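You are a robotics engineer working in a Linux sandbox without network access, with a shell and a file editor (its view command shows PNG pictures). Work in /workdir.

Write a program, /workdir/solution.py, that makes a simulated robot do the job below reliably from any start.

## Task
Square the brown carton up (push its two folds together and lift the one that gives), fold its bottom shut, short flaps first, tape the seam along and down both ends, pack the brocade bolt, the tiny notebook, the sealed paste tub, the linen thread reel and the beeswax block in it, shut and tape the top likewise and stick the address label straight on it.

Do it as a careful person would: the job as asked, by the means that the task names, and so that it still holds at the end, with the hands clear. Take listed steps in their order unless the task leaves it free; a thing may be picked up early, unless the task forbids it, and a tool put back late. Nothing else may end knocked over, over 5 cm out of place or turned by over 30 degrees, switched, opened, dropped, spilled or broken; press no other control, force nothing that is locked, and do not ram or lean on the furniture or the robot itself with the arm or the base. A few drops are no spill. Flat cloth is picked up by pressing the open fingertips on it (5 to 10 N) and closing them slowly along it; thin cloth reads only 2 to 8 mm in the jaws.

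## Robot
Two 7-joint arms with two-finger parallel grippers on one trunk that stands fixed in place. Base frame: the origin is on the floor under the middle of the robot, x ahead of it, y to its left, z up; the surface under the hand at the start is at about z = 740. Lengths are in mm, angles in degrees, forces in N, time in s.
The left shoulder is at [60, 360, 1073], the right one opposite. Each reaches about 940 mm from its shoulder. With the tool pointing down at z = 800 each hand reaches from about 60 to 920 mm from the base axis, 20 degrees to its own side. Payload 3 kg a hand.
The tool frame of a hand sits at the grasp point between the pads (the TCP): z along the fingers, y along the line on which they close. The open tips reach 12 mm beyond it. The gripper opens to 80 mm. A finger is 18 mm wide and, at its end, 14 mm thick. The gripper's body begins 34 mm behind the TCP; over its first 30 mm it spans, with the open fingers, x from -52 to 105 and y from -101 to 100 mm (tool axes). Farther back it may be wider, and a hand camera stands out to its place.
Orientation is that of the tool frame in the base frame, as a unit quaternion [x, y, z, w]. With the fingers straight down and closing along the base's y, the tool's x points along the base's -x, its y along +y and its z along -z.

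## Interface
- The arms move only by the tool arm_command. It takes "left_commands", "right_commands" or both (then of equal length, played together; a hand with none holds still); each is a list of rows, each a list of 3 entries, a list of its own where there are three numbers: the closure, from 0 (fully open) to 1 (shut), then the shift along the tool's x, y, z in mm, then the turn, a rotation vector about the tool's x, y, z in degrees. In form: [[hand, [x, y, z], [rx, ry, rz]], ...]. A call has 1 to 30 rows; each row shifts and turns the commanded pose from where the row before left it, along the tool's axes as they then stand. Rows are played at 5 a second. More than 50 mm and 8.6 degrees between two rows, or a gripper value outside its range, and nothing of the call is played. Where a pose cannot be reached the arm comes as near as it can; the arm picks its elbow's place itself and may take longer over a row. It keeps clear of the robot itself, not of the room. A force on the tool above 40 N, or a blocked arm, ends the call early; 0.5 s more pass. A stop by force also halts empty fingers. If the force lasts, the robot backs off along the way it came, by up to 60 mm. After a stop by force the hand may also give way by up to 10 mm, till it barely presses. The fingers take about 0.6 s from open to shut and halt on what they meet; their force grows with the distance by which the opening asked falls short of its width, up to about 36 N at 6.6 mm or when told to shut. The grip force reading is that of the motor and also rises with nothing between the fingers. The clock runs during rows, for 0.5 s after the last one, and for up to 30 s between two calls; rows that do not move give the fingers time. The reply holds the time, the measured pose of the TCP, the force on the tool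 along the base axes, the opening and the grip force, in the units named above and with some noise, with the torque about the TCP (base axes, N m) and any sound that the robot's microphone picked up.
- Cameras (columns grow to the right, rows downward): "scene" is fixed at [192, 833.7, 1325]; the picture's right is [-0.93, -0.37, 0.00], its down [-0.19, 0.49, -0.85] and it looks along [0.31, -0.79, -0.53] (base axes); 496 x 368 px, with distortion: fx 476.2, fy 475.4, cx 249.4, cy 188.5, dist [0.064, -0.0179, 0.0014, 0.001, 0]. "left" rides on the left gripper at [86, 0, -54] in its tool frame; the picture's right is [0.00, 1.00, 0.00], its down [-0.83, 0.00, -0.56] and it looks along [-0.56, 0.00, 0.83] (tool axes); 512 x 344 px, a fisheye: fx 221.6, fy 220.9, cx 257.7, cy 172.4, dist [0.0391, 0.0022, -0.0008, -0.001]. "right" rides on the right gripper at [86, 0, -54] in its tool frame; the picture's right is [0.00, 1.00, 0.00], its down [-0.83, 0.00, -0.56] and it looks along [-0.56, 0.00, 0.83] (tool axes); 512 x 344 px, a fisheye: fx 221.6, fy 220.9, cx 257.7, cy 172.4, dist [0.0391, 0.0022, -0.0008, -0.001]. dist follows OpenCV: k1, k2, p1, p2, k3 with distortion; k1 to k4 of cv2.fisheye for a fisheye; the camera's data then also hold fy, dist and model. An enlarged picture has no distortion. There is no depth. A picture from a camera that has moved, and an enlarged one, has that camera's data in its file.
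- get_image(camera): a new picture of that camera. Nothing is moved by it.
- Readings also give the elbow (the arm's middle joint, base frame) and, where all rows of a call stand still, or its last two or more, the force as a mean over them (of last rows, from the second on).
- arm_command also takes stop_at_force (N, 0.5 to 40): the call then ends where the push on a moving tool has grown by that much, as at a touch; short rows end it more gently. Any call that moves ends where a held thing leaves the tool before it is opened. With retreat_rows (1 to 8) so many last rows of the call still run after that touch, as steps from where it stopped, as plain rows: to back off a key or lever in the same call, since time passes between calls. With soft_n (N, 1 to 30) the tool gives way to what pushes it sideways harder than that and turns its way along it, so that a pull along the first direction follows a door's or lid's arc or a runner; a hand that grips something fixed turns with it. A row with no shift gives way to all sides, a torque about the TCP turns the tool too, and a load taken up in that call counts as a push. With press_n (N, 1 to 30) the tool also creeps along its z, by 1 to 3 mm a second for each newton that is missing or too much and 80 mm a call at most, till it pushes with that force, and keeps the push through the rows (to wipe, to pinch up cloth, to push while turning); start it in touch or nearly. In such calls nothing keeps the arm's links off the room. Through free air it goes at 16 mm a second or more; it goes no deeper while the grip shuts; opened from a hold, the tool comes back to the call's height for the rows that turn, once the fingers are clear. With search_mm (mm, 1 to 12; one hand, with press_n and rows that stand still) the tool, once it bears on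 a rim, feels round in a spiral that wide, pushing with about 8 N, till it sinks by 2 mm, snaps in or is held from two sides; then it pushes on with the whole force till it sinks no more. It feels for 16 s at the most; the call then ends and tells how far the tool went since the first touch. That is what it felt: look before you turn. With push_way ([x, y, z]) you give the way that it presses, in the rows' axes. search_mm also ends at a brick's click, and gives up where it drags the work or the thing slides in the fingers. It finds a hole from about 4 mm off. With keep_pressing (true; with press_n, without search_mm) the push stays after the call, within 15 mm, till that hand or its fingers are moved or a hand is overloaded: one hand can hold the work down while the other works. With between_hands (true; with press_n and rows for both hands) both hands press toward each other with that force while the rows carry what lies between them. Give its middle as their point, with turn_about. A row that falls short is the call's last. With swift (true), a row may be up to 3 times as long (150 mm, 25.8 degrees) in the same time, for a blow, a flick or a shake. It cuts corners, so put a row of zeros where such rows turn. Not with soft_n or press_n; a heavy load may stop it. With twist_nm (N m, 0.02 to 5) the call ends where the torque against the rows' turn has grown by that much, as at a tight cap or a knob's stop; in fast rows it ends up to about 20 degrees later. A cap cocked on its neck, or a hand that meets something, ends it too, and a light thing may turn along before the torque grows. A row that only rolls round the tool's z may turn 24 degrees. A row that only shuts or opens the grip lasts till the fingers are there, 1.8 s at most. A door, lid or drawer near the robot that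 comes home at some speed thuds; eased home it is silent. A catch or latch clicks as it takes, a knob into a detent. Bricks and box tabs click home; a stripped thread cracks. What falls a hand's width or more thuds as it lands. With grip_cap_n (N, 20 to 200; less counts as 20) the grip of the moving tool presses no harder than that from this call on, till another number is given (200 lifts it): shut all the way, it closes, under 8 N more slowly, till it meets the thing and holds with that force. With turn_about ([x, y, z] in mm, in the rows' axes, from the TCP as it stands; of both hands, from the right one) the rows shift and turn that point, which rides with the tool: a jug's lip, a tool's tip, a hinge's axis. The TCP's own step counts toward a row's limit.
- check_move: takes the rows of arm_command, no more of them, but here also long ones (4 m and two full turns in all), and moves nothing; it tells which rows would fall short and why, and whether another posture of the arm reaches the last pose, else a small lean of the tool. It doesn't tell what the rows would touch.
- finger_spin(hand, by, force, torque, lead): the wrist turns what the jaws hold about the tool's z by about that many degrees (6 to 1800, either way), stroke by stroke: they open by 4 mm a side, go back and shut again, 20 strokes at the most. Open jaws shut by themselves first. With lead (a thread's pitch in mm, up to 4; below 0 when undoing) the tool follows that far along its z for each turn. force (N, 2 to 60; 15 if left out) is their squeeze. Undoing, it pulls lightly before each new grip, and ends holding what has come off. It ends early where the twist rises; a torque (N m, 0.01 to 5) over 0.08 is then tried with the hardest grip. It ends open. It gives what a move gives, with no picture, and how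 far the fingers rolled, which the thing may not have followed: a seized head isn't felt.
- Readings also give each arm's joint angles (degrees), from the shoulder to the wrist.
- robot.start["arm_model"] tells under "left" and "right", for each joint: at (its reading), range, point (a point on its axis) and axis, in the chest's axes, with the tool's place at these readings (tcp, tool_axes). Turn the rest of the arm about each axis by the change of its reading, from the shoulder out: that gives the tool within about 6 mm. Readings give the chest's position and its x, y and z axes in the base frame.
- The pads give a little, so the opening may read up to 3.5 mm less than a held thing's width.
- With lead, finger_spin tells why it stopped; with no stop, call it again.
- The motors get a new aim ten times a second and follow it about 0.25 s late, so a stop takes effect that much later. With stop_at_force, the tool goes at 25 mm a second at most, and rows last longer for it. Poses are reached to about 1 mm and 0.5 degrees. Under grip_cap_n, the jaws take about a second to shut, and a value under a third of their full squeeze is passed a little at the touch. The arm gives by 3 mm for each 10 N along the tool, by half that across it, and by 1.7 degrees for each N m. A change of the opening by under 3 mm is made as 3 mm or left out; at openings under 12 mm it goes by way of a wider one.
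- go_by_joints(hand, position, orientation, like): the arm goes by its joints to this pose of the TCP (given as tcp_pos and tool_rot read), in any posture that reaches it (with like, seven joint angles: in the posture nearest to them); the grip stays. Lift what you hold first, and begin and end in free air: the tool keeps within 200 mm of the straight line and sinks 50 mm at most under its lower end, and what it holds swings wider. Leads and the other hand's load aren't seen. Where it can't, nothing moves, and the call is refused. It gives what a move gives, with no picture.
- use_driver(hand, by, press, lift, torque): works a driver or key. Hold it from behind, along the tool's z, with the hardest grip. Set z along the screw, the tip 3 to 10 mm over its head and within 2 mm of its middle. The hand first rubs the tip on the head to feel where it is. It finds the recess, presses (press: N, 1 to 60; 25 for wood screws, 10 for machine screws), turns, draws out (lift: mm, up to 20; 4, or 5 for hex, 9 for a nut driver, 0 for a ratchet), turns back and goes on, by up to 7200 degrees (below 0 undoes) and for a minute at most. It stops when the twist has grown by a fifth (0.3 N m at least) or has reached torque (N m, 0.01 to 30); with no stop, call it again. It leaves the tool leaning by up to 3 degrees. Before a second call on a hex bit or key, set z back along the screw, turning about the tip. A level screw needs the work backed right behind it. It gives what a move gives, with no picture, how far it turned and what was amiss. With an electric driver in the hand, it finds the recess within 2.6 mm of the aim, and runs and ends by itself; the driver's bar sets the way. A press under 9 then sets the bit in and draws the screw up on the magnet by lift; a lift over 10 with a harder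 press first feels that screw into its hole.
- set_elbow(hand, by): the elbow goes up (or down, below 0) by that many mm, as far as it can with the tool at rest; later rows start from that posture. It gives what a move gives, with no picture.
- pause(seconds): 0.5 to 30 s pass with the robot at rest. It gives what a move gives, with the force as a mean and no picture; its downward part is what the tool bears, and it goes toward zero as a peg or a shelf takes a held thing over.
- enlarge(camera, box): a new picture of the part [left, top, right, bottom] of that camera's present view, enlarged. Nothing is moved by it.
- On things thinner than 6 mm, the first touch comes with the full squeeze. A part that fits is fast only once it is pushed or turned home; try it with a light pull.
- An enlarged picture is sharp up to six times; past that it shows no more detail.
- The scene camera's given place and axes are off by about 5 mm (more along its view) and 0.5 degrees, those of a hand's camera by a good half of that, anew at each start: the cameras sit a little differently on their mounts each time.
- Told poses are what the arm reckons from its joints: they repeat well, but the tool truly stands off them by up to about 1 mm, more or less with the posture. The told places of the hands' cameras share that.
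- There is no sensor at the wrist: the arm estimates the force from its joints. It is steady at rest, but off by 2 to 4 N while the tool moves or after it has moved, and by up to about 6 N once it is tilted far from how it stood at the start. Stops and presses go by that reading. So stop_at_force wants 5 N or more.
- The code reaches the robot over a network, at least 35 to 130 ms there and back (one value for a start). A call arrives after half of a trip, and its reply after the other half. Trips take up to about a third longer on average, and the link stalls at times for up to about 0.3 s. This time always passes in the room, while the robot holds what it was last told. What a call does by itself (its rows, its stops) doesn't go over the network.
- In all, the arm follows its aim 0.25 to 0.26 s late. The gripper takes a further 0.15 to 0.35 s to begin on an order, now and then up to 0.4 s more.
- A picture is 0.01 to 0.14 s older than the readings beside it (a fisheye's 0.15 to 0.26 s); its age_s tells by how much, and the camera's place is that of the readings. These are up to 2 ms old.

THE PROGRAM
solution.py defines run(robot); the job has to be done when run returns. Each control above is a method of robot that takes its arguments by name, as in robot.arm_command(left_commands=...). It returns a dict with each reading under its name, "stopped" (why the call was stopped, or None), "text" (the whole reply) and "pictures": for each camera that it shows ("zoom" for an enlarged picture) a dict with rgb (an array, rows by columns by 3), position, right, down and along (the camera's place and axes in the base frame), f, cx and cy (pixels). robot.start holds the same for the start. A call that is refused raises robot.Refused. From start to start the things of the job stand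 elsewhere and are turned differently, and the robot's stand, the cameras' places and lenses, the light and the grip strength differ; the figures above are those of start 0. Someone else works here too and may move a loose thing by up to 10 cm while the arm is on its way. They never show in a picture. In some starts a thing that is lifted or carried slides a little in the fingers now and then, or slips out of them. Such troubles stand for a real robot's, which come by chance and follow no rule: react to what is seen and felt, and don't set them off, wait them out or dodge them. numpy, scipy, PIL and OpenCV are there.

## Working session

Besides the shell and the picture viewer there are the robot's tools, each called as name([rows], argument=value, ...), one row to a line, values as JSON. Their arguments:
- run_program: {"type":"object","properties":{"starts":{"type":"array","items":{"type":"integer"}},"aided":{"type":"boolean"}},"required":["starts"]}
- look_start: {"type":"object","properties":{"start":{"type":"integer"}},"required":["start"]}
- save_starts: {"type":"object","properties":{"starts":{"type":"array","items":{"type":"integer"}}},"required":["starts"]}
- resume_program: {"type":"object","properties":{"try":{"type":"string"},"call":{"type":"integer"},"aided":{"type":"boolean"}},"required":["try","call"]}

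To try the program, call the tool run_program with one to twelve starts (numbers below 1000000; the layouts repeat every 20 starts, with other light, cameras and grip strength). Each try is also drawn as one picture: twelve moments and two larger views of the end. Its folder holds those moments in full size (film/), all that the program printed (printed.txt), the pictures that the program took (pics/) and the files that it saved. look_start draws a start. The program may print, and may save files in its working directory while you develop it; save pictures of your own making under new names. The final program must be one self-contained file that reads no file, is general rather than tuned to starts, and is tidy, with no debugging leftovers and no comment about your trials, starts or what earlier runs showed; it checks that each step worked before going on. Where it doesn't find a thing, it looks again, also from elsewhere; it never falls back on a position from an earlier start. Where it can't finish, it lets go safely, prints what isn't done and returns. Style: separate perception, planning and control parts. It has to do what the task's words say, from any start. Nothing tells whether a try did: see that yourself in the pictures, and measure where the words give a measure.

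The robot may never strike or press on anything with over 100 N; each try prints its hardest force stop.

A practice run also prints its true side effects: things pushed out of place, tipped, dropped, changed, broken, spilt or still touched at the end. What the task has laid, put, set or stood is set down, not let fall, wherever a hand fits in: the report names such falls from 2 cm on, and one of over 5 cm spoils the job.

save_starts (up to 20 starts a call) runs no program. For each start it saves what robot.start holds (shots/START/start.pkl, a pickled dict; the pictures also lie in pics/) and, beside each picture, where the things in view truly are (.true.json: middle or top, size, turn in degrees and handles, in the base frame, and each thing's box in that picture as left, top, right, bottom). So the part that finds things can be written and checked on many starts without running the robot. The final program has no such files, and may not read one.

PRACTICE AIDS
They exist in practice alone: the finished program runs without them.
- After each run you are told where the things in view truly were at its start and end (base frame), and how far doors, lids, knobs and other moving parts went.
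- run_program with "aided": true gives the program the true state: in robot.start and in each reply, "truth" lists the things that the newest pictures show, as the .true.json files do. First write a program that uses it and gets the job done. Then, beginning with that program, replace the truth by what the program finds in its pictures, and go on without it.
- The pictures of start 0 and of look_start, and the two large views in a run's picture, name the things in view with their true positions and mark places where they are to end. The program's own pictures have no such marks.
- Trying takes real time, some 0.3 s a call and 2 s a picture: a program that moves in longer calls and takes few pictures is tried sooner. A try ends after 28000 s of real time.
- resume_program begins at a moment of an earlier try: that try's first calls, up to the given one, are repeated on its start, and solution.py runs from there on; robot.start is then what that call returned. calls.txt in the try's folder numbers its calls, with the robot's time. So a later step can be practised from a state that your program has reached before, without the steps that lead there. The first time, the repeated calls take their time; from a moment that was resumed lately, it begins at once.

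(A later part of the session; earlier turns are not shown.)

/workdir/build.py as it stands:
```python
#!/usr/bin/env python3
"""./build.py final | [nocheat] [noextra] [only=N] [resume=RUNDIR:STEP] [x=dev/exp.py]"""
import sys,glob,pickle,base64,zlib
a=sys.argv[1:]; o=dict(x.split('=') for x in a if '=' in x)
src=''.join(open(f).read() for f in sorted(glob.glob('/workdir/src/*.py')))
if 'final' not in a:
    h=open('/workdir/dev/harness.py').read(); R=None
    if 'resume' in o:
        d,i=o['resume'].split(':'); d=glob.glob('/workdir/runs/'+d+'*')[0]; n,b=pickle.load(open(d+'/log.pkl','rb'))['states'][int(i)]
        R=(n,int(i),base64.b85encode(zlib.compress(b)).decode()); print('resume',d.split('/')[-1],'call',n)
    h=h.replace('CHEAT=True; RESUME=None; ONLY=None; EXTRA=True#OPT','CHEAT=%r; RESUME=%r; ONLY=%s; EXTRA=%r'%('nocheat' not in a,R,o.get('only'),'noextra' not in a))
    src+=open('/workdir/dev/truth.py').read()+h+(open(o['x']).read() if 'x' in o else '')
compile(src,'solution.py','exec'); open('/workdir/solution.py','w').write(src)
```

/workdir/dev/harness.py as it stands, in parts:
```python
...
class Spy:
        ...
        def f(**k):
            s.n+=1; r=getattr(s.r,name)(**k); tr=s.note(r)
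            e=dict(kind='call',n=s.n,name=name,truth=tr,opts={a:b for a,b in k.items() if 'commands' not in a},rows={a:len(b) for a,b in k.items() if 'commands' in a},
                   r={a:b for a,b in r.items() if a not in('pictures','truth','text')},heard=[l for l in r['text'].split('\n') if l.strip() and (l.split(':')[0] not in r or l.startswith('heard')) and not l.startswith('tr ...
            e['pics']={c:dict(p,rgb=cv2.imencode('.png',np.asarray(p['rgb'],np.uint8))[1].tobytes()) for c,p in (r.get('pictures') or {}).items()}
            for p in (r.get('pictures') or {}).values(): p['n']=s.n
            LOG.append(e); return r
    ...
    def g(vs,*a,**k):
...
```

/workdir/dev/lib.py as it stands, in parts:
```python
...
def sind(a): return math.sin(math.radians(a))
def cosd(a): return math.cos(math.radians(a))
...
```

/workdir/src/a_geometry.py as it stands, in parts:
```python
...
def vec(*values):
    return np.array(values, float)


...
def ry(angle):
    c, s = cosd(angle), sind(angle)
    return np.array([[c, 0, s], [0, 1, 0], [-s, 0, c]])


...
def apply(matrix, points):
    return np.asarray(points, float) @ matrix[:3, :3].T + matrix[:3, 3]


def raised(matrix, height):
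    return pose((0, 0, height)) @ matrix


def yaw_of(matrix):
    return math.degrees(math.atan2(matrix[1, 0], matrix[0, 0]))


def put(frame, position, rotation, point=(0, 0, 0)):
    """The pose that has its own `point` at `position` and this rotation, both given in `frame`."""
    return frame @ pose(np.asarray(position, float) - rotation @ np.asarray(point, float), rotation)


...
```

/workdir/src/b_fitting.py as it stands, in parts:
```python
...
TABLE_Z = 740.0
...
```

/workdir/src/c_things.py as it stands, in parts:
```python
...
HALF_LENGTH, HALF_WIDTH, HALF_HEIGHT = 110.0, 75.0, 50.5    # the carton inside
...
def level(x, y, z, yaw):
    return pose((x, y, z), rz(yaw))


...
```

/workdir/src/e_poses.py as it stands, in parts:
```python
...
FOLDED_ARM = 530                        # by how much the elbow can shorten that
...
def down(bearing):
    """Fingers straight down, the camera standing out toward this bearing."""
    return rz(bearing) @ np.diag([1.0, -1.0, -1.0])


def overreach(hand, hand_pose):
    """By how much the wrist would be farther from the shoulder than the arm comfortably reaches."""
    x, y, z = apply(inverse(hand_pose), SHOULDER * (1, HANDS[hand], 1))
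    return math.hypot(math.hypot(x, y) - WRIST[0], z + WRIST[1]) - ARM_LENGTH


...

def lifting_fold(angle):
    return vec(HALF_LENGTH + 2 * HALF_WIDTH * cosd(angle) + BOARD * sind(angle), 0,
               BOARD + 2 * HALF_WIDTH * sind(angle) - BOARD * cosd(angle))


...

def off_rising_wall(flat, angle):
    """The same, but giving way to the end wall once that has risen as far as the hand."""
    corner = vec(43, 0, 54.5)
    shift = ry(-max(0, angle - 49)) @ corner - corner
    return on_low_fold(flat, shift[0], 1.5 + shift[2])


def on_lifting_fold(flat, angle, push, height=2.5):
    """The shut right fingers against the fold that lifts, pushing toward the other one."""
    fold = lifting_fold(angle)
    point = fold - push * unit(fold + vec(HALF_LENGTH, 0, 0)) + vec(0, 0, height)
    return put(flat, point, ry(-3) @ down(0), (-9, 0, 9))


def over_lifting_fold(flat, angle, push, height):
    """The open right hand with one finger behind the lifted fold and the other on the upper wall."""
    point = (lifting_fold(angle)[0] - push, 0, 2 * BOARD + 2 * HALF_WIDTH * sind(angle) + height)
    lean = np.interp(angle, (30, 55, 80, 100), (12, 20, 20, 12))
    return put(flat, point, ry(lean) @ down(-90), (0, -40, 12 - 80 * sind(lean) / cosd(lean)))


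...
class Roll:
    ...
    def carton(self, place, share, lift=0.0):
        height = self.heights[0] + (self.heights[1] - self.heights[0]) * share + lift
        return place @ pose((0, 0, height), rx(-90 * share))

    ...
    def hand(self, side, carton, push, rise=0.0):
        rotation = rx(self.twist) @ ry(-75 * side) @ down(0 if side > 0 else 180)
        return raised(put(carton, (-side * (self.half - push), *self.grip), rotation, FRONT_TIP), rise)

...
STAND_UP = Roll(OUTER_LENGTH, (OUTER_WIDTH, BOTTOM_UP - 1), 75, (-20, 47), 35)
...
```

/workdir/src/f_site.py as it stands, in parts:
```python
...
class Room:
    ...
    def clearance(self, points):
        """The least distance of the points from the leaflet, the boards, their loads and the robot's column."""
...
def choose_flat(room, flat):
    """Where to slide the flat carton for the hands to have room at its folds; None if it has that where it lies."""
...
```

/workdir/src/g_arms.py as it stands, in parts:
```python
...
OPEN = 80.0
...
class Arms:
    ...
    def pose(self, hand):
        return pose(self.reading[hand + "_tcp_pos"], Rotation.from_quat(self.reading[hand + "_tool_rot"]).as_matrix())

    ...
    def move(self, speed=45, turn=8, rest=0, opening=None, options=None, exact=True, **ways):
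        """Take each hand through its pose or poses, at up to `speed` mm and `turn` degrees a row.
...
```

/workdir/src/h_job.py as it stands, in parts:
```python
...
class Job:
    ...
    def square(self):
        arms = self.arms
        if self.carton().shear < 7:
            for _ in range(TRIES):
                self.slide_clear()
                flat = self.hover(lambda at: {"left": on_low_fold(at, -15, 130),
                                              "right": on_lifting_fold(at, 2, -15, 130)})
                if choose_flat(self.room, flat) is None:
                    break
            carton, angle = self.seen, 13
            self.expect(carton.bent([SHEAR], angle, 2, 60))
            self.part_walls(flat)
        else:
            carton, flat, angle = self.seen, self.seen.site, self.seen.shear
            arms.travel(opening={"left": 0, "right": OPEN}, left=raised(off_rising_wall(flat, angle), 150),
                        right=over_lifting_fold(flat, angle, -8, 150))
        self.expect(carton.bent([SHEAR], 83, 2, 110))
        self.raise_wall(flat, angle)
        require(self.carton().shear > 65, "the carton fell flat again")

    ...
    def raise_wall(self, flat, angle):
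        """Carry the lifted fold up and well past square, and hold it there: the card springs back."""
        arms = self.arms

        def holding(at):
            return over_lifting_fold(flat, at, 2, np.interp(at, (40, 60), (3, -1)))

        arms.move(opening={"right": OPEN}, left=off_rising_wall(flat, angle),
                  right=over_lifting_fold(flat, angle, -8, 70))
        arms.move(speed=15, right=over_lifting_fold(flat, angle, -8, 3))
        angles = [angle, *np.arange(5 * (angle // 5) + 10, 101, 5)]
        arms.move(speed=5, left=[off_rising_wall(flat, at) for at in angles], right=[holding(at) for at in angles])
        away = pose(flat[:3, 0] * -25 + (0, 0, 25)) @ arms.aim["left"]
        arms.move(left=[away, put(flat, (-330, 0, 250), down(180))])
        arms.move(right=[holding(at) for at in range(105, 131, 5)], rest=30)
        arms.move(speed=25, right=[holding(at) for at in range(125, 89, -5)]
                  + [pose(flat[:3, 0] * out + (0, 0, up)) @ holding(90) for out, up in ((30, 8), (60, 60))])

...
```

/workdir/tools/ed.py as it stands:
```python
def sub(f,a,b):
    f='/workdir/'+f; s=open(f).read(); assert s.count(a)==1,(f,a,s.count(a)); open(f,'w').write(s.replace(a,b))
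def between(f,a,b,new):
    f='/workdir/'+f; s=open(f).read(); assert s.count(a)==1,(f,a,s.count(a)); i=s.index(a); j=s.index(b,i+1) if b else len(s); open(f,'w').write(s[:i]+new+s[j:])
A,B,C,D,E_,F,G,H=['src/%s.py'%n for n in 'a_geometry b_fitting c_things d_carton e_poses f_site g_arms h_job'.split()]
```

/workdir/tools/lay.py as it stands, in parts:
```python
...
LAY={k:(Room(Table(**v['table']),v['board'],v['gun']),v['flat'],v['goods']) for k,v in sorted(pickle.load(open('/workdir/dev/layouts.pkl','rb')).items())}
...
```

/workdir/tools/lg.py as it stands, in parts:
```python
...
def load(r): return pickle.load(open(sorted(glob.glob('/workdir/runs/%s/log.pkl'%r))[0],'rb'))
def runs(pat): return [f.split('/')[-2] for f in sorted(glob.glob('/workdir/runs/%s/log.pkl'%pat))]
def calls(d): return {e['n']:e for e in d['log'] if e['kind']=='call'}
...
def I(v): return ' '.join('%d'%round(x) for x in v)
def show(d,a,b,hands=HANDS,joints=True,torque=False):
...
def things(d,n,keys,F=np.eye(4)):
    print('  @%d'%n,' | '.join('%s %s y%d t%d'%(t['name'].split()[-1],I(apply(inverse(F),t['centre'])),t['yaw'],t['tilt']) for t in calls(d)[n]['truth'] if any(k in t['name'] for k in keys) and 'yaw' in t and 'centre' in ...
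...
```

```bash
cd /workdir; cat src/c_things.py; cat src/f_site.py
```

```text
# =============================================================================
# Perception: the things of the job
# =============================================================================

HALF_LENGTH, HALF_WIDTH, HALF_HEIGHT = 110.0, 75.0, 50.5    # the carton inside
BOARD, FLAP = 3.0, 75.0                                     # its card's thickness, its flaps' length
LONG_HINGE, SHORT_HINGE = 51.5, 47.5                        # the flaps' hinges, from the walls' middle
RIM, LID = 49.5, 52.0                                       # the walls' edge and the shut flaps' face, likewise
OUTER_LENGTH, OUTER_WIDTH = HALF_LENGTH + BOARD, HALF_WIDTH + BOARD


def card_like(rgb):
    return likeness(rgb, -0.1, 0.225, 0.045, 0.055)


def carton_parts(frame, shear, bottom, top):
    """The carton's walls and flaps. `frame` is at its middle, x along its length, z toward its top.

    `shear` is the angle between the wall at -y and the end walls. `bottom` and `top` each hold the
    angles, inward from straight, of the flaps at -y, +x, +y and -x.
    """
    run = vec(cosd(shear), sind(shear), 0) * HALF_WIDTH
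    length = vec(HALF_LENGTH, 0, 0)
    parts = []
    for i, (middle, yaw) in enumerate(((-run, 0), (length, shear), (run, 180), (-length, shear + 180))):
        half, hinge = (HALF_WIDTH, SHORT_HINGE) if i % 2 else (HALF_LENGTH, LONG_HINGE)
        wall = frame @ pose(middle, rz(yaw))
        parts.append((block(-half, half, -BOARD, 0, -HALF_HEIGHT, HALF_HEIGHT), wall))
        flap = block(BOARD - half, half - BOARD, -BOARD / 2, BOARD / 2, 0, FLAP)
        parts.append((flap, wall @ pose((0, -BOARD / 2, hinge), rx(-top[i]))))
        parts.append((flap, wall @ pose((0, -BOARD / 2, -hinge), ry(180) @ rx(-bottom[i]))))
    return parts


def lying_carton(values):
    """The carton as a tube on its front wall, from that wall's x, y and yaw and the shear angle."""
    x, y, yaw, shear = values[:4]
    middle = pose((x, y, TABLE_Z), rz(yaw)) @ pose((HALF_WIDTH * cosd(shear), 0, BOARD + HALF_WIDTH * sind(shear)))
    return carton_parts(middle @ turned(rx(90)), shear, np.zeros(4), np.zeros(4))


def find_flat_carton(views):
    """Fit of lying_carton to the flat carton, wherever it lies, or None."""
    top = TopView(views, TABLE_Z + 8, cell=4.0)
    x, y, yaw, score = top.scan(card_like(top.rgb), oblong(185, 125, 75), 290, np.arange(-150, -29, 3), 16, 1)[0]
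    if score < 0.3:
        return None
    return fit(views, lying_carton, (x, y, yaw, 2), (20, 20, 10, 0), (8, 5, 3, 2), brown=True)


def trim_cameras(views, hands, carton):
    """Where each hand's camera truly sits on its mount, from several views of the flat carton."""
    names = sorted(set(hands))

    def trims(values):
        return {name: pose(values[4 + 6 * i:7 + 6 * i], from_rotvec(values[7 + 6 * i:10 + 6 * i]))
                for i, name in enumerate(names)}

    def cameras(values):
        trim = trims(values)
        return [view.told @ trim[hand] for view, hand in zip(views, hands)]

    found = fit(views, lying_carton, [*carton] + [0] * 6 * len(names),
                [20, 20, 10, 0] + [3, 3, 3, 0.4, 0.4, 0.4] * len(names), (8, 5, 3, 2, 2, 1.5),
                brown=True, cameras=cameras)
    return trims(found.values), replace(found, values=found.values[:4])


BOARD_Z = TABLE_Z + 6                   # top of the boards that the goods and the gun lie on
GUN_Z = 775.0                           # middle of the gun as it lies
LABEL_Z = 821.0                         # the label on its feeder
LABEL_HALF = (50.0, 38.0)
LABEL_PINCH = vec(-41, -32.5, 0)        # the corner of it that stands off the feeder
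GUN_SHAPES = ((block(-153, -23, -29, -7, -15, 15), pose()),
              (drum(53.5, -24, 24), pose((35, 9, 0))),
              (drum(12, -26, 26), pose((141, -50.5, 0))))
HANDLE_OUTLINE = block(-153, -16, -29, -7, 0, 11, 2.0)      # its edges are rounded
HANDLE_GRIP = vec(-32, -18, 0)


def level(x, y, z, yaw):
    return pose((x, y, z), rz(yaw))


def gun_parts(frame):
    return [(shape, frame @ place) for shape, place in GUN_SHAPES]


def gun_like(rgb):
    return np.clip((-greenness(rgb) - 0.22) * 10, 0, 1)


def find_gun(views, middle=(650, -330), reach=(400, 380)):
    """The frame of the tape gun as it lies (x from its handle to its roller), or None."""
    top = TopView(views, GUN_Z + 20, middle, reach)
    core, handle = disc(37, 35, 9), oblong(65, 11, -88, -18)
    x, y, yaw, score = top.scan(gun_like(top.rgb), lambda a, b: np.minimum(core(a, b), handle(a, b)), 160,
                                np.arange(-180, 180, 4))[0]
    found = fit(views, lambda v: gun_parts(level(*v)), (x, y, GUN_Z, yaw), (10, 10, 0, 6), (6, 4, 3, 2, 2))
    return level(*found.values) if score > 0.25 and found.support > 0.4 else None


def follow_handle(views, gun):
    """The gun's frame from a close view of its handle, or None. The place along the handle is not told."""
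    def moved(x, y, z, pitch, yaw):
        return gun @ pose(HANDLE_GRIP + (x, y, z), from_rotvec((0, pitch, yaw))) @ pose(-HANDLE_GRIP)

    def parts(values):
        return [(HANDLE_OUTLINE, moved(*values))]

    reds = [view.showing(gun_like) for view in views]
    rough = max((fit(reds, parts, (0, 0, sunk, pitch, 0), (0, 5, 15, 20, 5), (20, 10, 5))
                 for sunk, pitch in ((0, 0), (-6, 0), (-4, 12), (-4, -12))), key=lambda trial: trial.support)
    found = fit(views, parts, rough.values, (12, 5, 15, 20, 5), (10, 7, 4, 3))
    return moved(0, *found.values[1:]) if found.support > 0.6 else None


def label_parts(frame):
    return [(block(-LABEL_HALF[0], LABEL_HALF[0], -LABEL_HALF[1], LABEL_HALF[1], -0.2, 0.2, 5.0), frame)]


def whiteness(rgb):
    return np.log(rgb.min(-1) + 10)


def find_label(views, near, reach=170):
    """The frame of the label (x along its length) in the plane of the frame `near`, or None."""
    height, yaw = near[2, 3], yaw_of(near)
    top = TopView(views, height, near[:2, 3], (reach, reach), 2.0)
    x, y, yaw, score = top.scan(whiteness(top.rgb), oblong(*LABEL_HALF), 64, yaw + np.arange(-45, 46, 3), 6, 1)[0]
    found = fit(views, lambda v: label_parts(level(*v)), (x, y, height, yaw), (8, 8, 0, 5), (5, 3, 2, 2))
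    return level(*found.values) if score > 0.3 and found.support > 0.6 else None


def follow_held_label(views, pinch, hiding):
    """The shift and turn (x, y, yaw) of the label in the fingers, or None. It droops from its corner at `pinch`."""
    half_length, half_width = LABEL_HALF
    strip = block(0, half_length * 0.4, -half_width, half_width, -0.2, 0.2, 5.0)

    def parts(values):
        x, y, yaw, droop, pitch, slope = values
        frame = pinch @ pose((x, y, 0), rz(yaw) @ ry(pitch) @ rx(slope)) @ pose(-LABEL_PINCH - (half_length, 0, 0))
        strips = []
        for share in (0.53, 0.3, 0.13, 0.04, 0):
            strips.append((strip, frame))
            frame = frame @ pose((half_length * 0.4, 0, 0), ry(share * droop))
        return strips

    whites = [view.showing(lambda rgb: whiteness(rgb) - 4) for view in views]
    spread = (4, 4, 6, 15, 5, 3)
    rough = max((fit(whites, parts, (0, 0, yaw, droop, 0, 0), spread, (14, 8, 4), hiding)
                 for yaw in (-10, 0, 10) for droop in (15, 35)), key=lambda trial: trial.support)
    found = fit(views, parts, rough.values, spread, (4, 3, 2), hiding)
    return found.values[:3] if found.support > 0.6 else None


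@dataclass(frozen=True)
class Good:
    name: str
    size: tuple         # along its x (the longer side), y and z, as it lies
    shape: Prism        # the part of it that has a clear outline from above
    look: object        # colours -> values that are about 1 on this good's top and 0 around it
    least: float        # the merit below which a match is taken for something else
    pattern: float = 13     # half the width of the marks on its top that `look` leaves out
    band: float = 0         # half the width of a paper band around its middle

    @property
    def round(self):
        return self.size[0] == self.size[1]

    def outline(self, x, y):
        length, width, _ = self.size
        distance = disc(length / 2)(x, y) if self.round else oblong(length / 2, width / 2)(x, y)
        return np.maximum(distance, self.band - np.abs(x)) if self.band else distance

    def fit(self, views, frame):
        """Its frame, fitted from this one, and the share of its outline that the views bear out."""
        spread = (0.5 if self.band else 6, 6, 0, 0 if self.round else 8)
        found = fit(views, lambda v: [(self.shape, frame @ level(*v))], np.zeros(4), spread, (5, 4, 3, 2, 2))
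        return frame @ level(*found.values), found.support


def bolt_like(rgb):
    return np.clip(-np.log(rgb[..., 2] / 100 + 0.05) - 0.4, 0, 1) * (brownness(rgb) > -0.03)


def notebook_like(rgb):
    return np.clip(-brownness(rgb) / 0.12 - 0.2, 0, 1)


def tub_like(rgb):
    return np.clip(np.log(rgb[..., 1] / 100 + 0.1), -0.3, 0.8) * (brownness(rgb) < 0.11) + np.clip(
        (greenness(rgb) - 0.08) * 10, 0, 1)


def reel_like(rgb):
    return np.clip(np.log(rgb[..., 0] / 100 + 0.1) + 1, 0, 2) * likeness(rgb, -0.09, 0.21, 0.1, 0.11)


def wax_like(rgb):
    return np.clip((brownness(rgb) - 0.25) * 10, 0, 1) * (greenness(rgb) > -0.22)


BOLT = Good("brocade bolt", (150, 46, 24), block(-74, 74, -22.5, 22.5, -4, 5, 4.0), bolt_like, 0.14, 9, 10.5)
NOTEBOOK = Good("tiny notebook", (78, 54, 18), block(-38.5, 38.5, -26.5, 26.5, -9, 9, 4.0), notebook_like, 0.35)
TUB = Good("sealed paste tub", (48, 48, 38), drum(19.5, 18.5, 19, 3.0), tub_like, 0.3)
REEL = Good("linen thread reel", (36, 36, 38), drum(18, 17.5, 19, 3.0), reel_like, 0.37, 0)
WAX = Good("beeswax block", (50, 34, 20), block(-24.5, 24.5, -16.5, 16.5, 9, 9.5, 4.0), wax_like, 0.35)


def find_good(views, good, middle, reach, others=()):
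    """The frame at the middle of a good that lies within `reach` of `middle`, or None."""
    length, width, height = good.size
    views = [view.evened(vec(*middle, BOARD_Z)) for view in views]
    top = TopView(views, BOARD_Z + height, middle, reach, 2.0)
    yaws = [0] if good.round else np.arange(-90, 90, 4)
    feature = top.morph(good.look(top.rgb) * top.seen, cv2.MORPH_CLOSE, good.pattern)
    feature = top.morph(feature, cv2.MORPH_TOPHAT, width / 2 + 12)
    best, merit = None, good.least
    for x, y, yaw, score in top.scan(feature, good.outline, math.hypot(length, width) / 2, yaws, 7, 5):
        if score > 0.25 and all(norm(other[:2, 3] - (x, y)) > 28 for other in others):
            frame, support = good.fit(views, level(x, y, BOARD_Z + height / 2, yaw))
            if score * support ** 2 > merit:
                best, merit = frame, score * support ** 2
    return best


def follow_good(views, good, frame, board, others):
    """The frame of a good from a close view over where it was last seen, or None."""
    found = find_good(views, good, frame[:2, 3], (120, 120), others)
    frame = frame if found is None else found
    x, y, _ = apply(inverse(board), frame[:3, 3])
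    floor = BOARD_Z if oblong(*GOODS_BOARD_HALF)(x, y) < 0 else TABLE_Z
    frame = level(*frame[:2, 3], floor + good.size[2] / 2, yaw_of(frame))
    frame, support = good.fit([view.evened(frame[:3, 3]) for view in views], frame)
    return frame if found is not None or support > 0.65 else None


def find_goods(views, board):
    """The frames of the goods on and around their board, by name; the plainest are looked for first."""
    frames = {}
    for good in (NOTEBOOK, WAX, TUB, BOLT, REEL):
        frame = find_good(views, good, board[:2, 3], (250, 250), frames.values())
        if frame is not None:
            frames[good.name] = frame
    return frames


@dataclass
class Table:
    front: float        # x of its front edge
    across: np.ndarray  # values of y, and for each the x at which the leaflet or the wall begins
    back: np.ndarray

    def open_to(self, y):
        return np.interp(y, self.across, self.back)


def find_table(views):
    top = TopView(views, TABLE_Z, (700, 0), (540, 480))
    green = top.morph(top.seen & (greenness(top.rgb) > 0.027), cv2.MORPH_OPEN, 10) > 0
    if green.any(0).mean() < 0.6:
        return None
    x, y = top.points[:, 0, 0], top.points[0, :, 1]
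    front = float(np.percentile(x[green.argmax(0)][green.any(0)], 30))
    back = np.where(green, x[:, None], 0).max(0)
    back = np.where(back > front + 380, back, x[-1])
    return Table(front, y, minimum_filter1d(median_filter(back, 15), 15))


GOODS_BOARD_HALF = (170.0, 110.0)


def find_goods_board(views):
    """The frame on top of the goods' board, with x along its length, or None."""
    top = TopView(views, BOARD_Z, (650, 350), (420, 360), 4.0)
    wood = np.clip((0.02 - greenness(top.rgb)) * 14, 0, 1) * (1 - card_like(top.rgb))
    x, y, yaw, score = top.scan(wood, oblong(*GOODS_BOARD_HALF), 205, np.arange(-90, 90, 3), 12)[0]
    half_x, half_y = GOODS_BOARD_HALF
    found = fit(views, lambda v: [(block(-half_x, half_x, -half_y, half_y, -6, 0), level(*v))],
                (x, y, BOARD_Z, yaw), (10, 10, 0, 5), (5, 3, 2), brown=True)
    return level(*found.values) if score > 0.25 else None


# =============================================================================
# Planning: where the carton is to stand, and how to take each good
# =============================================================================

HAND_HULL = np.array(
    [(x, y, z) for x in (-26, 26) for y in (-101, -50, 0, 50, 101) for z in (-34, -108)]
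    + [(x, y, z) for x, z in ((96, -47), (108, -65), (-52, -44), (-52, -80)) for y in (-16, 16)]
    + [(50 * cosd(a), 50 * sind(a), z) for a in range(0, 360, 60) for z in (-150, -200, -250)])
GUN_HULL = np.array([(x, y, z) for z in (-29, 29) for x, y in (
    (-153, -29), (-153, -7), (-19, 9), (-3, 47), (35, 63), (73, 47), (89, 9), (153, -50))])


@dataclass
class Room:
    """What stands around the carton."""
    table: Table
    goods_board: np.ndarray
    gun: np.ndarray

    def clearance(self, points):
        """The least distance of the points from the leaflet, the boards, their loads and the robot's column."""
        x, y, z = points[:, 0], points[:, 1], points[:, 2] - TABLE_Z
        least = np.minimum((self.table.open_to(y) - x) * cosd(24) + z * sind(24), np.hypot(x, y) - 55)
        half_x, half_y = GOODS_BOARD_HALF
        for frame, solids in ((self.goods_board, ((oblong(half_x, half_y), 6), (oblong(half_x - 18, half_y - 18), 44))),
                              (self.gun, ((oblong(170, 145, 1, -75.5), 6), (oblong(65, 11, -88, -18), 50),
                                          (oblong(35, 26, 120, -36), 64), (disc(54, 35, 9), 64),
                                          (oblong(72, 59, 12, -154), 82)))):
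            local = apply(inverse(frame), points)
            for outline, top in solids:
                beside, above = outline(local[:, 0], local[:, 1]), z - top
                inside = np.minimum(np.maximum(beside, above), 0)
                least = np.minimum(least, np.hypot(np.maximum(beside, 0), np.maximum(above, 0)) + inside)
        return float(least.min())


FOOTPRINT = np.array([(OUTER_LENGTH * a, OUTER_WIDTH * b, 0) for a in np.linspace(-1, 1, 9)
                      for b in np.linspace(-1, 1, 5) if abs(a) == 1 or abs(b) == 1])


FLAT_OUTLINE = np.array([(75 + 185 * a, 126 * b, -20) for a in np.linspace(-1, 1, 15) for b in np.linspace(-1, 1, 11)
                         if abs(a) == 1 or abs(b) == 1])


def squaring_points():
    """Groups of points, in the flat carton's frame, that the fingers and hands pass to square it and take it up."""
    flat = pose()
    fingers = np.array([(x, y, -20) for x in (-140, -120, 270, 290) for y in (-14, 0, 14)])
    left = [off_rising_wall(flat, angle) for angle in (0, 60, 100)]
    right = [on_lifting_fold(flat, 2, -8), *(over_lifting_fold(flat, angle, -8, 0) for angle in (13, 40))]
    for side, hands in ((1, left), (-1, right)):
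        hands += [STAND_UP.hand(side, STAND_UP.carton(flat, 0), push) for push in (0, -28)]
    return fingers, *(np.vstack([apply(hand, HAND_HULL) for hand in hands]) for hands in (left, right))


def choose_flat(room, flat):
    """Where to slide the flat carton for the hands to have room at its folds; None if it has that where it lies."""
    groups = squaring_points()
    innermost = STAND_UP.hand(1, STAND_UP.carton(pose(), 0), -50, 100)

    def cramp(place):
        gaps = [room.clearance(apply(place, points)) for points in groups]
        gaps.append(apply(place, groups[0])[:, 0].min() - room.table.front - 55)
        gaps.append((overreach("left", place @ innermost) + FOLDED_ARM) / 2)
        return sum((max(0, 12 - gap) / 2) ** 2 for gap in gaps)

    def rubbing(place):
        gaps = [room.clearance(apply(blend(flat, place, share), FLAT_OUTLINE)) for share in (0.3, 0.6, 1)]
        return sum((max(0, least - gap) / 2) ** 2 for gap, least in zip(gaps, (0, 2, 5)))

    if cramp(flat) < 16:
        return None
    shifts = range(-105, 106, 15)
    trials = [(math.hypot(x, y) / 15 + abs(turn) / 4 + abs(yaw_of(flat) + turn + 90) / 10,
               pose((x, y, 0)) @ flat @ pose((75, 0, 0), rz(turn)) @ pose((-75, 0, 0)))
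              for x in shifts for y in shifts for turn in range(-24, 25, 8)]
    best, least = None, cramp(flat) - 8
    for effort, place in sorted(trials, key=lambda trial: trial[0]):
        cost = effort + cramp(place) if effort < least else least
        if cost < least and cost + rubbing(place) < least:
            best, least = place, cost + rubbing(place)
    return best


def gun_points(gun):
    return np.vstack([apply(gun, GUN_HULL), apply(gun @ GUN_GRIP, HAND_HULL)])


def choose_far_pitch(room, site, middle, grip_force):
    """The gun's lean at the far end. A weak grip presses the roller on better at a steep one, if there is room."""
    def fits(pitch):
        guns = [taping(site, middle, *step, pitch) for step in BEHIND_CARTON]
        return all(overreach("right", gun @ GUN_GRIP) < 0 and room.clearance(gun_points(gun)) > 15 for gun in guns)

    steepest = np.interp(grip_force, (25, 33), (41, FAR_PITCH))
    return next(filter(fits, np.arange(steepest, FAR_PITCH, -4)), FAR_PITCH)


def swept_points():
    """Groups of points, in the site's frame, that the carton, the hands and the gun will pass."""
    site = pose()
    rolls = [roll.hand(side, roll.carton(crosswise(site), share), push, rise)
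             for roll in (TIP_OVER, SET_UPRIGHT) for side in (1, -1) for share in (0, 1)
             for push, rise in ((4, 0), (-28, 0), (-50, 20))]
    guns = [taping(site, UPRIGHT, x, -TAIL, pitch)
            for x, pitch in ((135, FAR_PITCH), (-130, NEAR_PITCH), (-140, CUT_PITCHES[-1]))]
    label = on_label(LABEL_ON_LID, 5, 18)
    return (FOOTPRINT, np.vstack([apply(hand, HAND_HULL) for hand in rolls]), apply(label, HAND_HULL),
            np.vstack([gun_points(gun) for gun in guns]))


def off_open_carton(site, hand):
    """How far the left hand and wrist stay from the upright carton with its long flaps spread."""
    points = apply(inverse(site) @ hand, HAND_HULL)
    x, y, _ = points[points[:, 2] < UPRIGHT + LONG_HINGE + 40].T
    beyond = np.abs(apply(inverse(site), left_wrist_axis(hand))) - (OUTER_LENGTH, HALF_WIDTH, UPRIGHT + RIM + FLAP)
    wrist = np.linalg.norm(np.maximum(beyond, (-np.inf, 0, 0)), axis=1).min() - WRIST_RADIUS
    return min(oblong(OUTER_LENGTH, OUTER_WIDTH + FLAP)(x, y).min(), 25 + 3 * wrist)


def choose_grip(stow, frame, site):
    """The grip that keeps clear of the carton, suits the wrist and turns least."""
    def cost(grip):
        bearing = wrap(yaw_of(grip.hand), 100)
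        return (max(0, 25 - off_open_carton(site, grip.hand)) * 10 + max(0, abs(bearing - 100) - 135) * 20
                + max(0, overreach("left", raised(grip.hand, 40))) * 20 + gap(grip.release, stow.release)[1] * 10
                + abs(bearing - wrap(yaw_of(site @ grip.release), 100)))

    return min(stow.grips(frame), key=cost)


def choose_site(room, goods):
    """The site where both arms reach all they must and there is the most room."""
    groups = swept_points()

    def cost(site):
        x, y = site[:2, 3]
        gaps = [room.clearance(apply(site, points)) for points in groups]
        gaps += [off_open_carton(site, choose_grip(stow, goods[stow.good.name], site).hand)
                 for stow in STOWAGES if stow.good.name in goods]
        return (((x - 510) / 25) ** 2 + ((y - 80) / 25) ** 2 + (max(0, room.table.front + 135 - x) / 8) ** 2
                + sum((max(0, 20 - gap) / 3) ** 2 for gap in gaps))

    nearest = max(440, room.table.front + 100)
    return min((level(x, y, TABLE_Z, np.interp(x, (440, 480, 525, 580), (4, 0, 0, -10)))
                for x in np.arange(nearest, max(601, nearest + 1), 8)
                for y in np.arange(np.interp(x, (440, 490, 540, 600), (45, 0, -30, 40)), 171, 8)), key=cost)


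def choose_stand(room, site):
    """Where the carton is first stood, crosswise, before it is turned onto its site."""
    def cost(stand):
        shift = norm(stand[:2, 3] - site[:2, 3])
        return shift / 10 + max(0, 20 - room.clearance(apply(stand, FOOTPRINT)))

    return min((level(site[0, 3], site[1, 3] + dy, TABLE_Z, -90) for dy in range(-100, 101, 10)), key=cost)
```

```bash
cd /workdir
cat > /tmp/a.py <<'E'
exec(open('tools/lg.py').read())
for r in runs('0[56]*'):
    try: d=load(r)
    except Exception as e: continue
    if 'states' not in d: continue
    c=calls(d)
    for n,e in c.items():
        if any('left the' in h or 'leaves' in h for h in e['heard']):
            st=[i for i,(k,_) in d['states'].items() if k<n]
            print(r,'step',st[-1] if st else None,e['rows']); show(d,n-1,n,joints=False)
E
python3 /tmp/a.py | cut -c1-260
```

```text
(no output)
```

```bash
cd /workdir; python3 tools/lg.py 068_start232 100 108 r | cut -c1-250;  python3 tools/lg.py 068_start232 236 246 l | cut -c1-250; python3 tools/lg.py 068_start235 178 186 l | cut -c1-250; cat runs/068_start235/printed.txt | head -30; ls runs/068_start235
```

```text
#100 t267 |R 461 -313 787 e(0 0 0;0) F(2 -1 0) o21.9 
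#101 t269 |R 460 -313 787 e(0 0 0;0) F(2 -1 0) o43.8 
#102 t270 |R 461 -314 775 e(0 0 0;0) F(1 0 -3) o43.8 
#103 t272 |R 461 -313 775 e(0 0 0;0) F(3 1 2) o21.9 
#104 t274 |R 425 -310 862 e(3 0 -152;10) F(3 0 0) o0.0 
    withdraw
#106 t277 |R 442 -310 1060 e(0 1 0;0) F(0 -1 0) o0.0 
#107 t279 
#108 t284 |R 347 -97 1149 e(0 1 0;0) F(1 0 0) o0.0 
#236 t621 |L 530 465 811 e(0 1 -1;0) F(2 2 -1) o62.4 
    linen thread reel off None
#238 t624 |L 531 465 777 e(0 -1 0;0) F(1 3 -1) o62.4 
#239 t626 |L 531 466 777 e(0 -1 0;0) F(1 3 -1) o35.4 
#240 t627 |L 531 465 912 e(92 376 -54;2) F(1 1 -1) o23.4 
    withdraw
#242 t629 
#243 t631 |L 530 466 1061 e(-1 0 1;0) F(1 1 -1) o0.0 
#244 t635 |L 571 357 1010 e(-1 0 0;0) F(-1 2 0) o0.0 
    linen thread reel off None
#246 t637 |L 571 357 1010 e(-1 0 0;0) F(-1 2 0) o0.0 
#179 t454 |L 568 440 777 e(0 0 0;0) F(-1 -1 1) o73.6 
#180 t456 |L 567 440 777 e(0 0 0;0) F(-1 -1 1) o47.4 
#181 t459 |L 531 252 1010 e(31 162 77;1) F(1 1 0) o29.2 heard: thud
    withdraw
#183 t460 
#184 t462 |L 531 242 1060 e(0 0 0;0) F(-1 0 -2) o0.0 
#185 t466 |L 560 390 1010 e(0 0 0;0) F(-1 0 2) o0.0 
  #77 carton off [  0   1   0   0 -15   8   2  13] 0.74
  #127 carton off [-1  0  1  0  0  8  0 12] 0.88
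  #138 carton off [ 0  0  0  0  0  0  1 12] 0.90
Trouble while trying to pack the sealed paste tub: stopped in row 13 (left hand): the held thing left the tool; the commanded pose is now the measured one
   (call 181)
  #198 linen thread reel off None
  #296 label slip [ 0.7  0.4 -2.3]
all steps done
clock 753 real 904
calls.txt
film
film.png
log.pkl
pics
printed.txt
solution.py
```

```bash
cd /workdir; grep -H -A1 "left the tool" runs/*/printed.txt | cut -c1-170; cat > /tmp/a.py <<'E'
exec(open('tools/lg.py').read())
d=load('068_start232')
for n in (95,96,105,109,110,111): 
    if n in calls(d): things(d,n,['gun'])
for n in (237,241,245): things(d,n,['reel'])
d=load('068_start235')
for n in (178,182,186,187,188): things(d,n,['tub','brown carton'])
print([t for t in calls(d)[186]['truth'] if 'tub' in t['name']])
E
python3 /tmp/a.py | cut -c1-400
```

```text
runs/053_start14/printed.txt:Trouble while withdrawing the right hand: stopped in row 15 (right hand): the held thing left the tool; the commanded pose is now the measure
runs/053_start14/printed.txt-  #82 carton in no known state, rms 55
--
runs/053_start3/printed.txt:Trouble while trying to pack the sealed paste tub: stopped in row 4 (left hand): the held thing left the tool; the commanded pose is now the m
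runs/053_start3/printed.txt-   (call 151)
--
runs/063_start15/printed.txt:Trouble while trying to pack the tiny notebook: stopped in row 14 (left hand): the held thing left the tool; the commanded pose is now the me
runs/063_start15/printed.txt-   (call 174)
runs/063_start15/printed.txt:Trouble while trying to pack the tiny notebook: stopped in row 13 (left hand): the held thing left the tool; the commanded pose is now the me
runs/063_start15/printed.txt-   (call 184)
--
runs/065_start204/printed.txt:Trouble while trying to tape its bottom: stopped in row 16 (right hand): the held thing left the tool; the commanded pose is now the measure
runs/065_start204/printed.txt-   (call 111)
--
runs/067_start204/printed.txt:stopped in row 3 (right hand): the held thing left the tool; the commanded pose is now the measured one
runs/067_start204/printed.txt-clock 278 real 10
--
runs/068_start232/printed.txt:Trouble while trying to tape its bottom: stopped in row 8 (right hand): the held thing left the tool; the commanded pose is now the measured
runs/068_start232/printed.txt-   (call 104)
--
runs/068_start232/printed.txt:Trouble while trying to pack the linen thread reel: stopped in row 4 (left hand): the held thing left the tool; the commanded pose is now th
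runs/068_start232/printed.txt-   (call 240)
--
runs/068_start235/printed.txt:Trouble while trying to pack the sealed paste tub: stopped in row 13 (left hand): the held thing left the tool; the commanded pose is now th
runs/068_start235/printed.txt-   (call 181)
  @95 
  @96 gun 490 -327 775 y-6 t0
  @105 gun 432 -323 775 y-3 t0
  @109 
  @110 
  @111 
  @237 reel 530 465 765 y-173 t0
  @241 reel 576 467 764 y-90 t90
  @245 reel 576 467 764 y-90 t90
  @178 carton 499 -31 792 y178 t90 | tub 568 440 765 y96 t0
  @182 carton 499 -31 792 y178 t90 | tub 541 308 765 y111 t0
  @186 carton 499 -31 792 y178 t90 | tub 541 308 765 y111 t0
  @187 carton 499 -31 792 y178 t90 | tub 541 308 765 y111 t0
  @188 carton 499 -31 792 y178 t90 | tub 541 308 765 y111 t0
[{'name': 'sealed paste tub', 'centre': [541.0, 308.0, 765.0], 'size': [48.0, 48.0, 38.0], 'yaw': 111.0, 'tilt': 0, 'foot_top_z': [746.0, 784.0]}]
```

```bash
cd /workdir; cat tools/ed.py; cat tools/dry20.py; cat src/d_carton.py
```

```text
def sub(f,a,b):
    f='/workdir/'+f; s=open(f).read(); assert s.count(a)==1,(f,a,s.count(a)); open(f,'w').write(s.replace(a,b))
def between(f,a,b,new):
    f='/workdir/'+f; s=open(f).read(); assert s.count(a)==1,(f,a,s.count(a)); i=s.index(a); j=s.index(b,i+1) if b else len(s); open(f,'w').write(s[:i]+new+s[j:])
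A,B,C,D,E_,F,G,H=['src/%s.py'%n for n in 'a_geometry b_fitting c_things d_carton e_poses f_site g_arms h_job'.split()]
"""kinematic dry run over the 20 layouts: worst overreach and hull clearance per step"""
exec(open('/workdir/tools/lg.py').read()); exec(open('/workdir/tools/lay.py').read())
_s=open('/workdir/tools/dry.py').read(); d=pickle.load(open('/workdir/runs/051_start100/views.pkl','rb'))
exec(_s[_s.index('class Fake'):_s.index('def tframe')])
Eyes.look=lambda s,*h:[]; tape_cover=lambda *a:(1,1); find_label=lambda v,near,*a,**k: near; follow_handle=lambda v,g: g; follow_good=lambda v,g,f,*a: f; follow_held_label=lambda *a: None
_play=Arms.play; W=[]
def play(s,rows,*a):
    for h,ps in rows.items():
        for p in ps: W.append((overreach(h,p),room.clearance(apply(p,HAND_HULL)),h,sys._getframe(2).f_code.co_name,p))
    return _play(s,rows,*a)
Arms.play=play
for k in ([int(a) for a in sys.argv[1:]] or LAY):
    room,flat,goods=LAY[k]; job=Job(Fake()); job.room=room; job.gun=room.gun; job.label=room.gun@LABEL_ON_GUN; job.goods=dict(goods); job.site=choose_site(room,goods)
    job.seen=Carton(LYING,vec(*flat[:4],0,0,0,0)); job.guesses=[job.seen]
    find_gun=lambda *a,**k: room.gun; find_good=lambda v,g,*a,**k: goods[g.name]
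    o='%d: '%k
    for i,(name,step) in list(enumerate(job.steps()))[1:]:
        W.clear(); step()
        w=max(W,key=lambda w:w[0]); c=min(W,key=lambda w:w[1])
        if w[0]>8: o+='[%d reach %.0f %s %s] '%(i,w[0],w[2][0],I(w[4][:3,3]))
        if c[1]<0 and 'pack' not in name and 'label' not in name and 'tape' not in name: o+='[%d hull %.0f %s %s] '%(i,c[1],c[2][0],I(c[4][:3,3]))
    print(o)
# =============================================================================
# Perception: following the carton through its states
# =============================================================================

HAND_SHAPES = (block(-33, 33, -103, 103, -108, -32), drum(55, -330, -108), block(-11, 11, -56, 56, -34, 14),
               block(20, 112, -18, 18, -100, -44))
SHUT = 90.0
LYING, BOTTOM_UP, ON_END, UPRIGHT = 0.0, 126.5, HALF_LENGTH + BOARD, 52.5   # standing: its middle's height
SHEAR, LONG_FLAPS, SHORT_FLAPS = 3, (4, 6), (5, 7)                          # places among a carton's values


@dataclass
class Carton:
    """The carton lying as a tube, or standing on its top flaps, on an end wall or on its bottom.

    The values are x, y, yaw, the shear angle, and the angles of the upper (on end: the far) flaps.
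    `loose` maps the place of each angle that is not known well to the values it may have.
    """
    stance: float
    values: np.ndarray
    loose: dict = field(default_factory=dict)

    @property
    def site(self):
        return level(self.values[0], self.values[1], TABLE_Z, self.values[2])

    @property
    def shear(self):
        return self.values[SHEAR]

    @property
    def middle(self):
        if self.stance == LYING:
            return apply(self.site, (HALF_WIDTH * cosd(self.shear), 0, HALF_WIDTH * sind(self.shear)))
        return apply(self.site, (0, 0, self.stance))

    def flaps(self, places):
        return self.values[list(places)]

    def parts(self, values):
        if self.stance == LYING:
            return lying_carton(values)
        x, y, yaw, shear = values[:4]
        frame = level(x, y, TABLE_Z + self.stance, yaw)
        if self.stance == ON_END:
            frame = frame @ turned(rx(90 - shear) @ ry(90))
        return carton_parts(frame, shear, np.full(4, SHUT if self.stance == UPRIGHT else 0.0), values[4:])

    def moved(self, site, stance=None):
        values = vec(site[0, 3], site[1, 3], yaw_of(site), *self.values[3:])
        return Carton(self.stance if stance is None else stance, values, self.loose)

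    def bent(self, places, angle, lowest=None, highest=None):
        """The carton with these angles changed; with a range given, they may be anywhere in it."""
        values, loose = self.values.copy(), dict(self.loose)
        values[list(places)] = angle
        if lowest is not None:
            loose.update({place: np.arange(lowest, highest + 1, 5.0) for place in places})
        return Carton(self.stance, values, loose)


def evidence(views, parts, hiding, only=None):
    """How much the pictures speak for the model's edges (or for those of the parts `only`)."""
    total = 0.0
    for view in views:
        edges = Edges(view, parts, hiding)
        offset, strength = edges.search(view.project(edges.points(parts)), 4, brown=True)
        vote = np.minimum(strength / 0.15, 1) * np.exp(-(offset / 2.5) ** 2) - np.where(edges.outer, 0.5, 0.3)
        total += vote.sum() if only is None else vote[np.isin(edges.part, only)].sum()
    return total


def likely_places(views, model, values, hiding, count=3):
    """The model's values, shifted and turned to where its outline best parts card from surroundings."""
    shifts = np.mgrid[-132:133:6, -132:133:6, 0:1].reshape(3, -1).T
    cards = [cv2.GaussianBlur(card_like(view.smooth), (0, 0), 1.5) for view in views]
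    ranked = []
    for turn in range(-36, 37, 6):
        trial = np.array(values, float)
        trial[2] += turn
        parts, score = model(trial), np.zeros(len(shifts))
        for view, card in zip(views, cards):
            edges = Edges(view, parts, hiding)
            points, outward = edges.points(parts)[edges.outer][::2], edges.outward[edges.outer][::2]
            if len(points):
                pixels = view.project(points + shifts[:, None])
                inside, outside = (cv2.remap(card, np.float32(pixels + outward * k), None, cv2.INTER_LINEAR)
                                   for k in (-4, 4))
                score += ((inside - outside) * view.shows(pixels)).sum(1)
        trial[:2] += shifts[score.argmax(), :2]
        ranked.append((score.max(), trial))
    return [trial for _, trial in sorted(ranked, key=lambda item: -item[0])[:count]]


def follow_carton(views, guesses, hiding=(), enough=0.62):
    """The carton and its fit, beginning at each guess, and searching around them if it is not there."""
    def settle(guess, values):
        spread = vec(15, 15, 8, 2, *[0 if guess.stance == LYING else 3] * 4)
        spread[list(guess.loose)] = 10
        values = fit(views, guess.parts, values, spread, (9, 6, 4), hiding, brown=True).values
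        for _ in range(2):
            for place, angles in guess.loose.items():
                trials = [np.concatenate([values[:place], [angle], values[place + 1:]]) for angle in angles]
                only = None if place == SHEAR else [3 * (place - 4) + 1]
                values = max(trials, key=lambda trial: evidence(views, guess.parts(trial), hiding, only))
            found = fit(views, guess.parts, values, spread, (6, 4, 3, 2, 2), hiding, brown=True)
            values = found.values
        return Carton(guess.stance, found.values), found

    results = []
    for guess in guesses:
        results.append(settle(guess, guess.values))
        if results[-1][1].support >= enough:
            return results[-1]
    results += [settle(guess, place) for guess in guesses
                for place in likely_places(views, guess.parts, guess.values, hiding)]
    return max(results, key=lambda result: result[1].support * min(result[1].count, 100))



def tape_cover(views, carton):
    """The shares of the seam, and of the first 40 mm down the two ends, that are seen to be taped."""
    def taped(x, drop):
        middle = apply(carton.site, (x, 0, carton.stance + LID - drop))
        normal, along = carton.site[:3, [0, 2] if drop else [2, 0]].T
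        normal = normal * (np.sign(x) if drop else 1)
        view = max(views, key=lambda v: normal @ (v.pose[:3, 3] - middle) / norm(v.pose[:3, 3] - middle) ** 3)

        def redness(y):
            a, b = np.mgrid[-4:5:2, y - 7:y + 8:2][..., None]
            return -greenness(view.colours(view.project(middle + a * along + b * carton.site[:3, 1])).mean((0, 1)))

        return redness(0) - max(redness(-39), redness(39)) > 0.018

    return (np.mean([taped(x, 0) for x in range(-100, 101, 20)]),
            np.mean([taped(end * OUTER_LENGTH, drop) for end in (1, -1) for drop in (16, 33)]))
```

```bash
cd /workdir; cp -r src /tmp/src_068; cat tools/lay.py; cat > /tmp/e.py <<'E'
exec(open('tools/ed.py').read())
between(E_,'def off_rising_wall','def on_lifting_fold','''def drawn_aside(flat, start, angle):
    """Where the carton is pushed while its walls rise from `start`. That makes room for the left hand to lean."""
    return flat @ pose((2 * HALF_WIDTH * max(0, cosd(start) - cosd(min(angle, 55))), 0, 0))


def off_rising_wall(flat, angle, push=0):
    """The left hand at the low fold, leaning away from the rising end wall and at last giving way to it."""
    lean, corner = np.interp(angle, (38, 60, 72, 100), (0, 22, 22, 0)), vec(43, 0, 54.5)
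    point = (ry(-max(lean, angle - 50)) - ry(-lean)) @ corner + (push - HALF_LENGTH, 0, 1.5 + 18 * sind(lean))
    return put(flat, point, ry(-lean) @ down(180), (-9, 0, 12))


''')
sub(E_,'''    lean = np.interp(angle, (30, 55, 80, 100), (12, 20, 20, 12))
    return put(flat, point, ry(lean) @ down(-90), (0, -40, 12 - 80 * sind(lean) / cosd(lean)))
''','''    return put(flat, point, ry(12) @ down(-90), (0, -40, -5))
''')
sub(E_,'''def lifting_fold(angle):''','''PARTED = 13                             # the angle at which the walls come to rest once they have been parted


def lifting_fold(angle):''')
between(F,'    left = [off_rising_wall','    return fingers','''    left = [off_rising_wall(drawn_aside(flat, PARTED, angle), angle) for angle in (0, 50, 60, 72, 85)]
    right = [on_lifting_fold(flat, 2, -8), over_lifting_fold(flat, PARTED, -8, 0)]
    for side, hands in ((1, left), (-1, right)):
        hands += [STAND_UP.hand(side, STAND_UP.carton(SQUARED, 0), push) for push in (0, -28)]
''')
sub(F,'''def squaring_points''','''SQUARED = drawn_aside(pose(), PARTED, 90)


def squaring_points''')
sub(F,'''if abs(a) == 1 or abs(b) == 1])


SQUARED''','''if abs(a) == 1 or abs(b) == 1])
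SQUARED''')
sub(F,'STAND_UP.carton(pose(), 0), -50, 100)','STAND_UP.carton(SQUARED, 0), -50, 100)')
sub(H,'self.seen, 13','self.seen, PARTED')
sub(H,'left=raised(off_rising_wall(flat, angle), 150),','left=raised(off_rising_wall(flat, angle, -8), 150),')
between(H,'        def holding(at):','        away = pose(flat','''        def backing(at):
            return off_rising_wall(drawn_aside(flat, angle, at), at)

        def holding(at):
            return over_lifting_fold(drawn_aside(flat, angle, at), at, 2, np.interp(at, (40, 60, 75), (3, -1, -2)))

        arms.move(opening={"right": OPEN}, left=off_rising_wall(flat, angle, -8),
                  right=over_lifting_fold(flat, angle, -8, 70))
        arms.move(speed=15, left=backing(angle), right=over_lifting_fold(flat, angle, -8, 3))
        angles = [angle, *np.arange(5 * (angle // 5) + 10, 101, 5)]
        arms.move(speed=5, left=[backing(at) for at in angles], right=[holding(at) for at in angles])
''')
E
python3 /tmp/e.py; cat > /tmp/a.py <<'E'
exec(open('tools/lg.py').read()); exec(open('tools/lay.py').read())
for k in LAY:
    room,flat,goods=LAY[k]; f=level(flat[0],flat[1],TABLE_Z,flat[2]); g=squaring_points()
    e=choose_flat(room,f); p=f if e is None else e
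    print(k,I(flat[:3]),'->',None if e is None else I([*(e[:2,3]-f[:2,3]),yaw_of(e)-flat[2]]),'gaps',I([room.clearance(apply(p,x)) for x in g]),'front',I([apply(p,g[0])[:,0].min()-room.table.front]),'fold',I([overreach('left',p@STAND_UP.hand(1, STAND_UP.carton(SQUARED, 0), -50, 100))+FOLDED_ARM,overreach('right',p@STAND_UP.hand(-1, STAND_UP.carton(SQUARED, 0), -50, 100))+FOLDED_ARM]))
E
python3 /tmp/a.py
```

```text
"""exec after lg.py: LAY = {k:(room,flat values,goods)}; plan() draws a layout from above"""
LAY={k:(Room(Table(**v['table']),v['board'],v['gun']),v['flat'],v['goods']) for k,v in sorted(pickle.load(open('/workdir/dev/layouts.pkl','rb')).items())}
def rect(F,hx,hy,x0=0,y0=0): return apply(F,[(x0+a*hx,y0+b*hy,0) for a,b in((1,1),(1,-1),(-1,-1),(-1,1))])
def plan(k,extra=(),s=.25):
    room,flat,goods=LAY[k]; im=np.full((int(800*s),int(1250*s),3),40,np.uint8)
    def poly(p,c,closed=True): cv2.polylines(im,[np.int32(np.column_stack([(625-p[:,1])*s,(1000-p[:,0])*s])*16)],closed,c,1,cv2.LINE_AA,4)
    t=room.table; poly(np.array([(t.front,-600),(t.front,600)]),(0,160,0)); poly(np.column_stack([t.back,t.across]),(255,255,255),False)
    poly(rect(room.goods_board,170,110),(150,150,90)); poly(rect(room.gun,170,145,1,-75.5),(150,150,90)); poly(rect(room.gun,65,11,-88,-18),(255,0,0)); poly(rect(room.gun,50,50,35,9),(255,0,0))
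    for g in (BOLT,NOTEBOOK,TUB,WAX,REEL):
        if g.name in goods: poly(rect(goods[g.name],g.size[0]/2,g.size[1]/2),(90,120,255))
    poly(rect(level(*flat[:2],0,flat[2]),185,126,75),(255,160,60))
    for p,c in extra: poly(p,c)
    return im
0 464 8 -73 -> None gaps 17 11 5 front 109 fold 53 240
1 637 66 -69 -> -85 20 -16 gaps 16 18 14 front 126 fold 167 232
2 487 177 -93 -> None gaps 24 21 28 front 109 fold 168 134
3 515 154 -93 -> 10 29 -8 gaps 37 15 16 front 155 fold 250 133
4 466 -34 -89 -> -90 30 0 gaps 9 4 20 front 59 fold 28 39
5 608 148 -60 -> -31 -28 16 gaps 48 39 18 front 66 fold 80 565
6 559 60 -101 -> -75 30 0 gaps 26 12 19 front 66 fold 189 59
7 601 32 -84 -> 16 27 -24 gaps 17 8 8 front 115 fold 356 142
8 559 102 -85 -> -15 6 24 gaps 28 4 5 front 64 fold 65 403
9 671 22 -83 -> -80 31 -8 gaps 9 4 24 front 71 fold 237 226
10 434 43 -70 -> 30 15 0 gaps 57 48 21 front 154 fold 27 255
11 588 203 -86 -> None gaps 35 5 32 front 165 fold 234 275
12 484 31 -99 -> -45 30 0 gaps 21 8 24 front 129 fold 131 21
13 538 124 -106 -> 10 -19 -8 gaps 24 11 33 front 115 fold 329 73
14 612 36 -122 -> 30 0 0 gaps 17 4 47 front 75 fold 463 104
15 541 63 -100 -> 15 15 0 gaps 12 17 21 front 142 fold 254 129
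16 620 74 -71 -> -85 4 -16 gaps 25 28 12 front 114 fold 162 199
17 500 23 -74 -> -50 2 -8 gaps 35 34 16 front 68 fold 60 156
18 538 144 -101 -> None gaps 44 29 26 front 169 fold 254 124
19 502 87 -100 -> -15 15 0 gaps 24 17 13 front 125 fold 188 70
```

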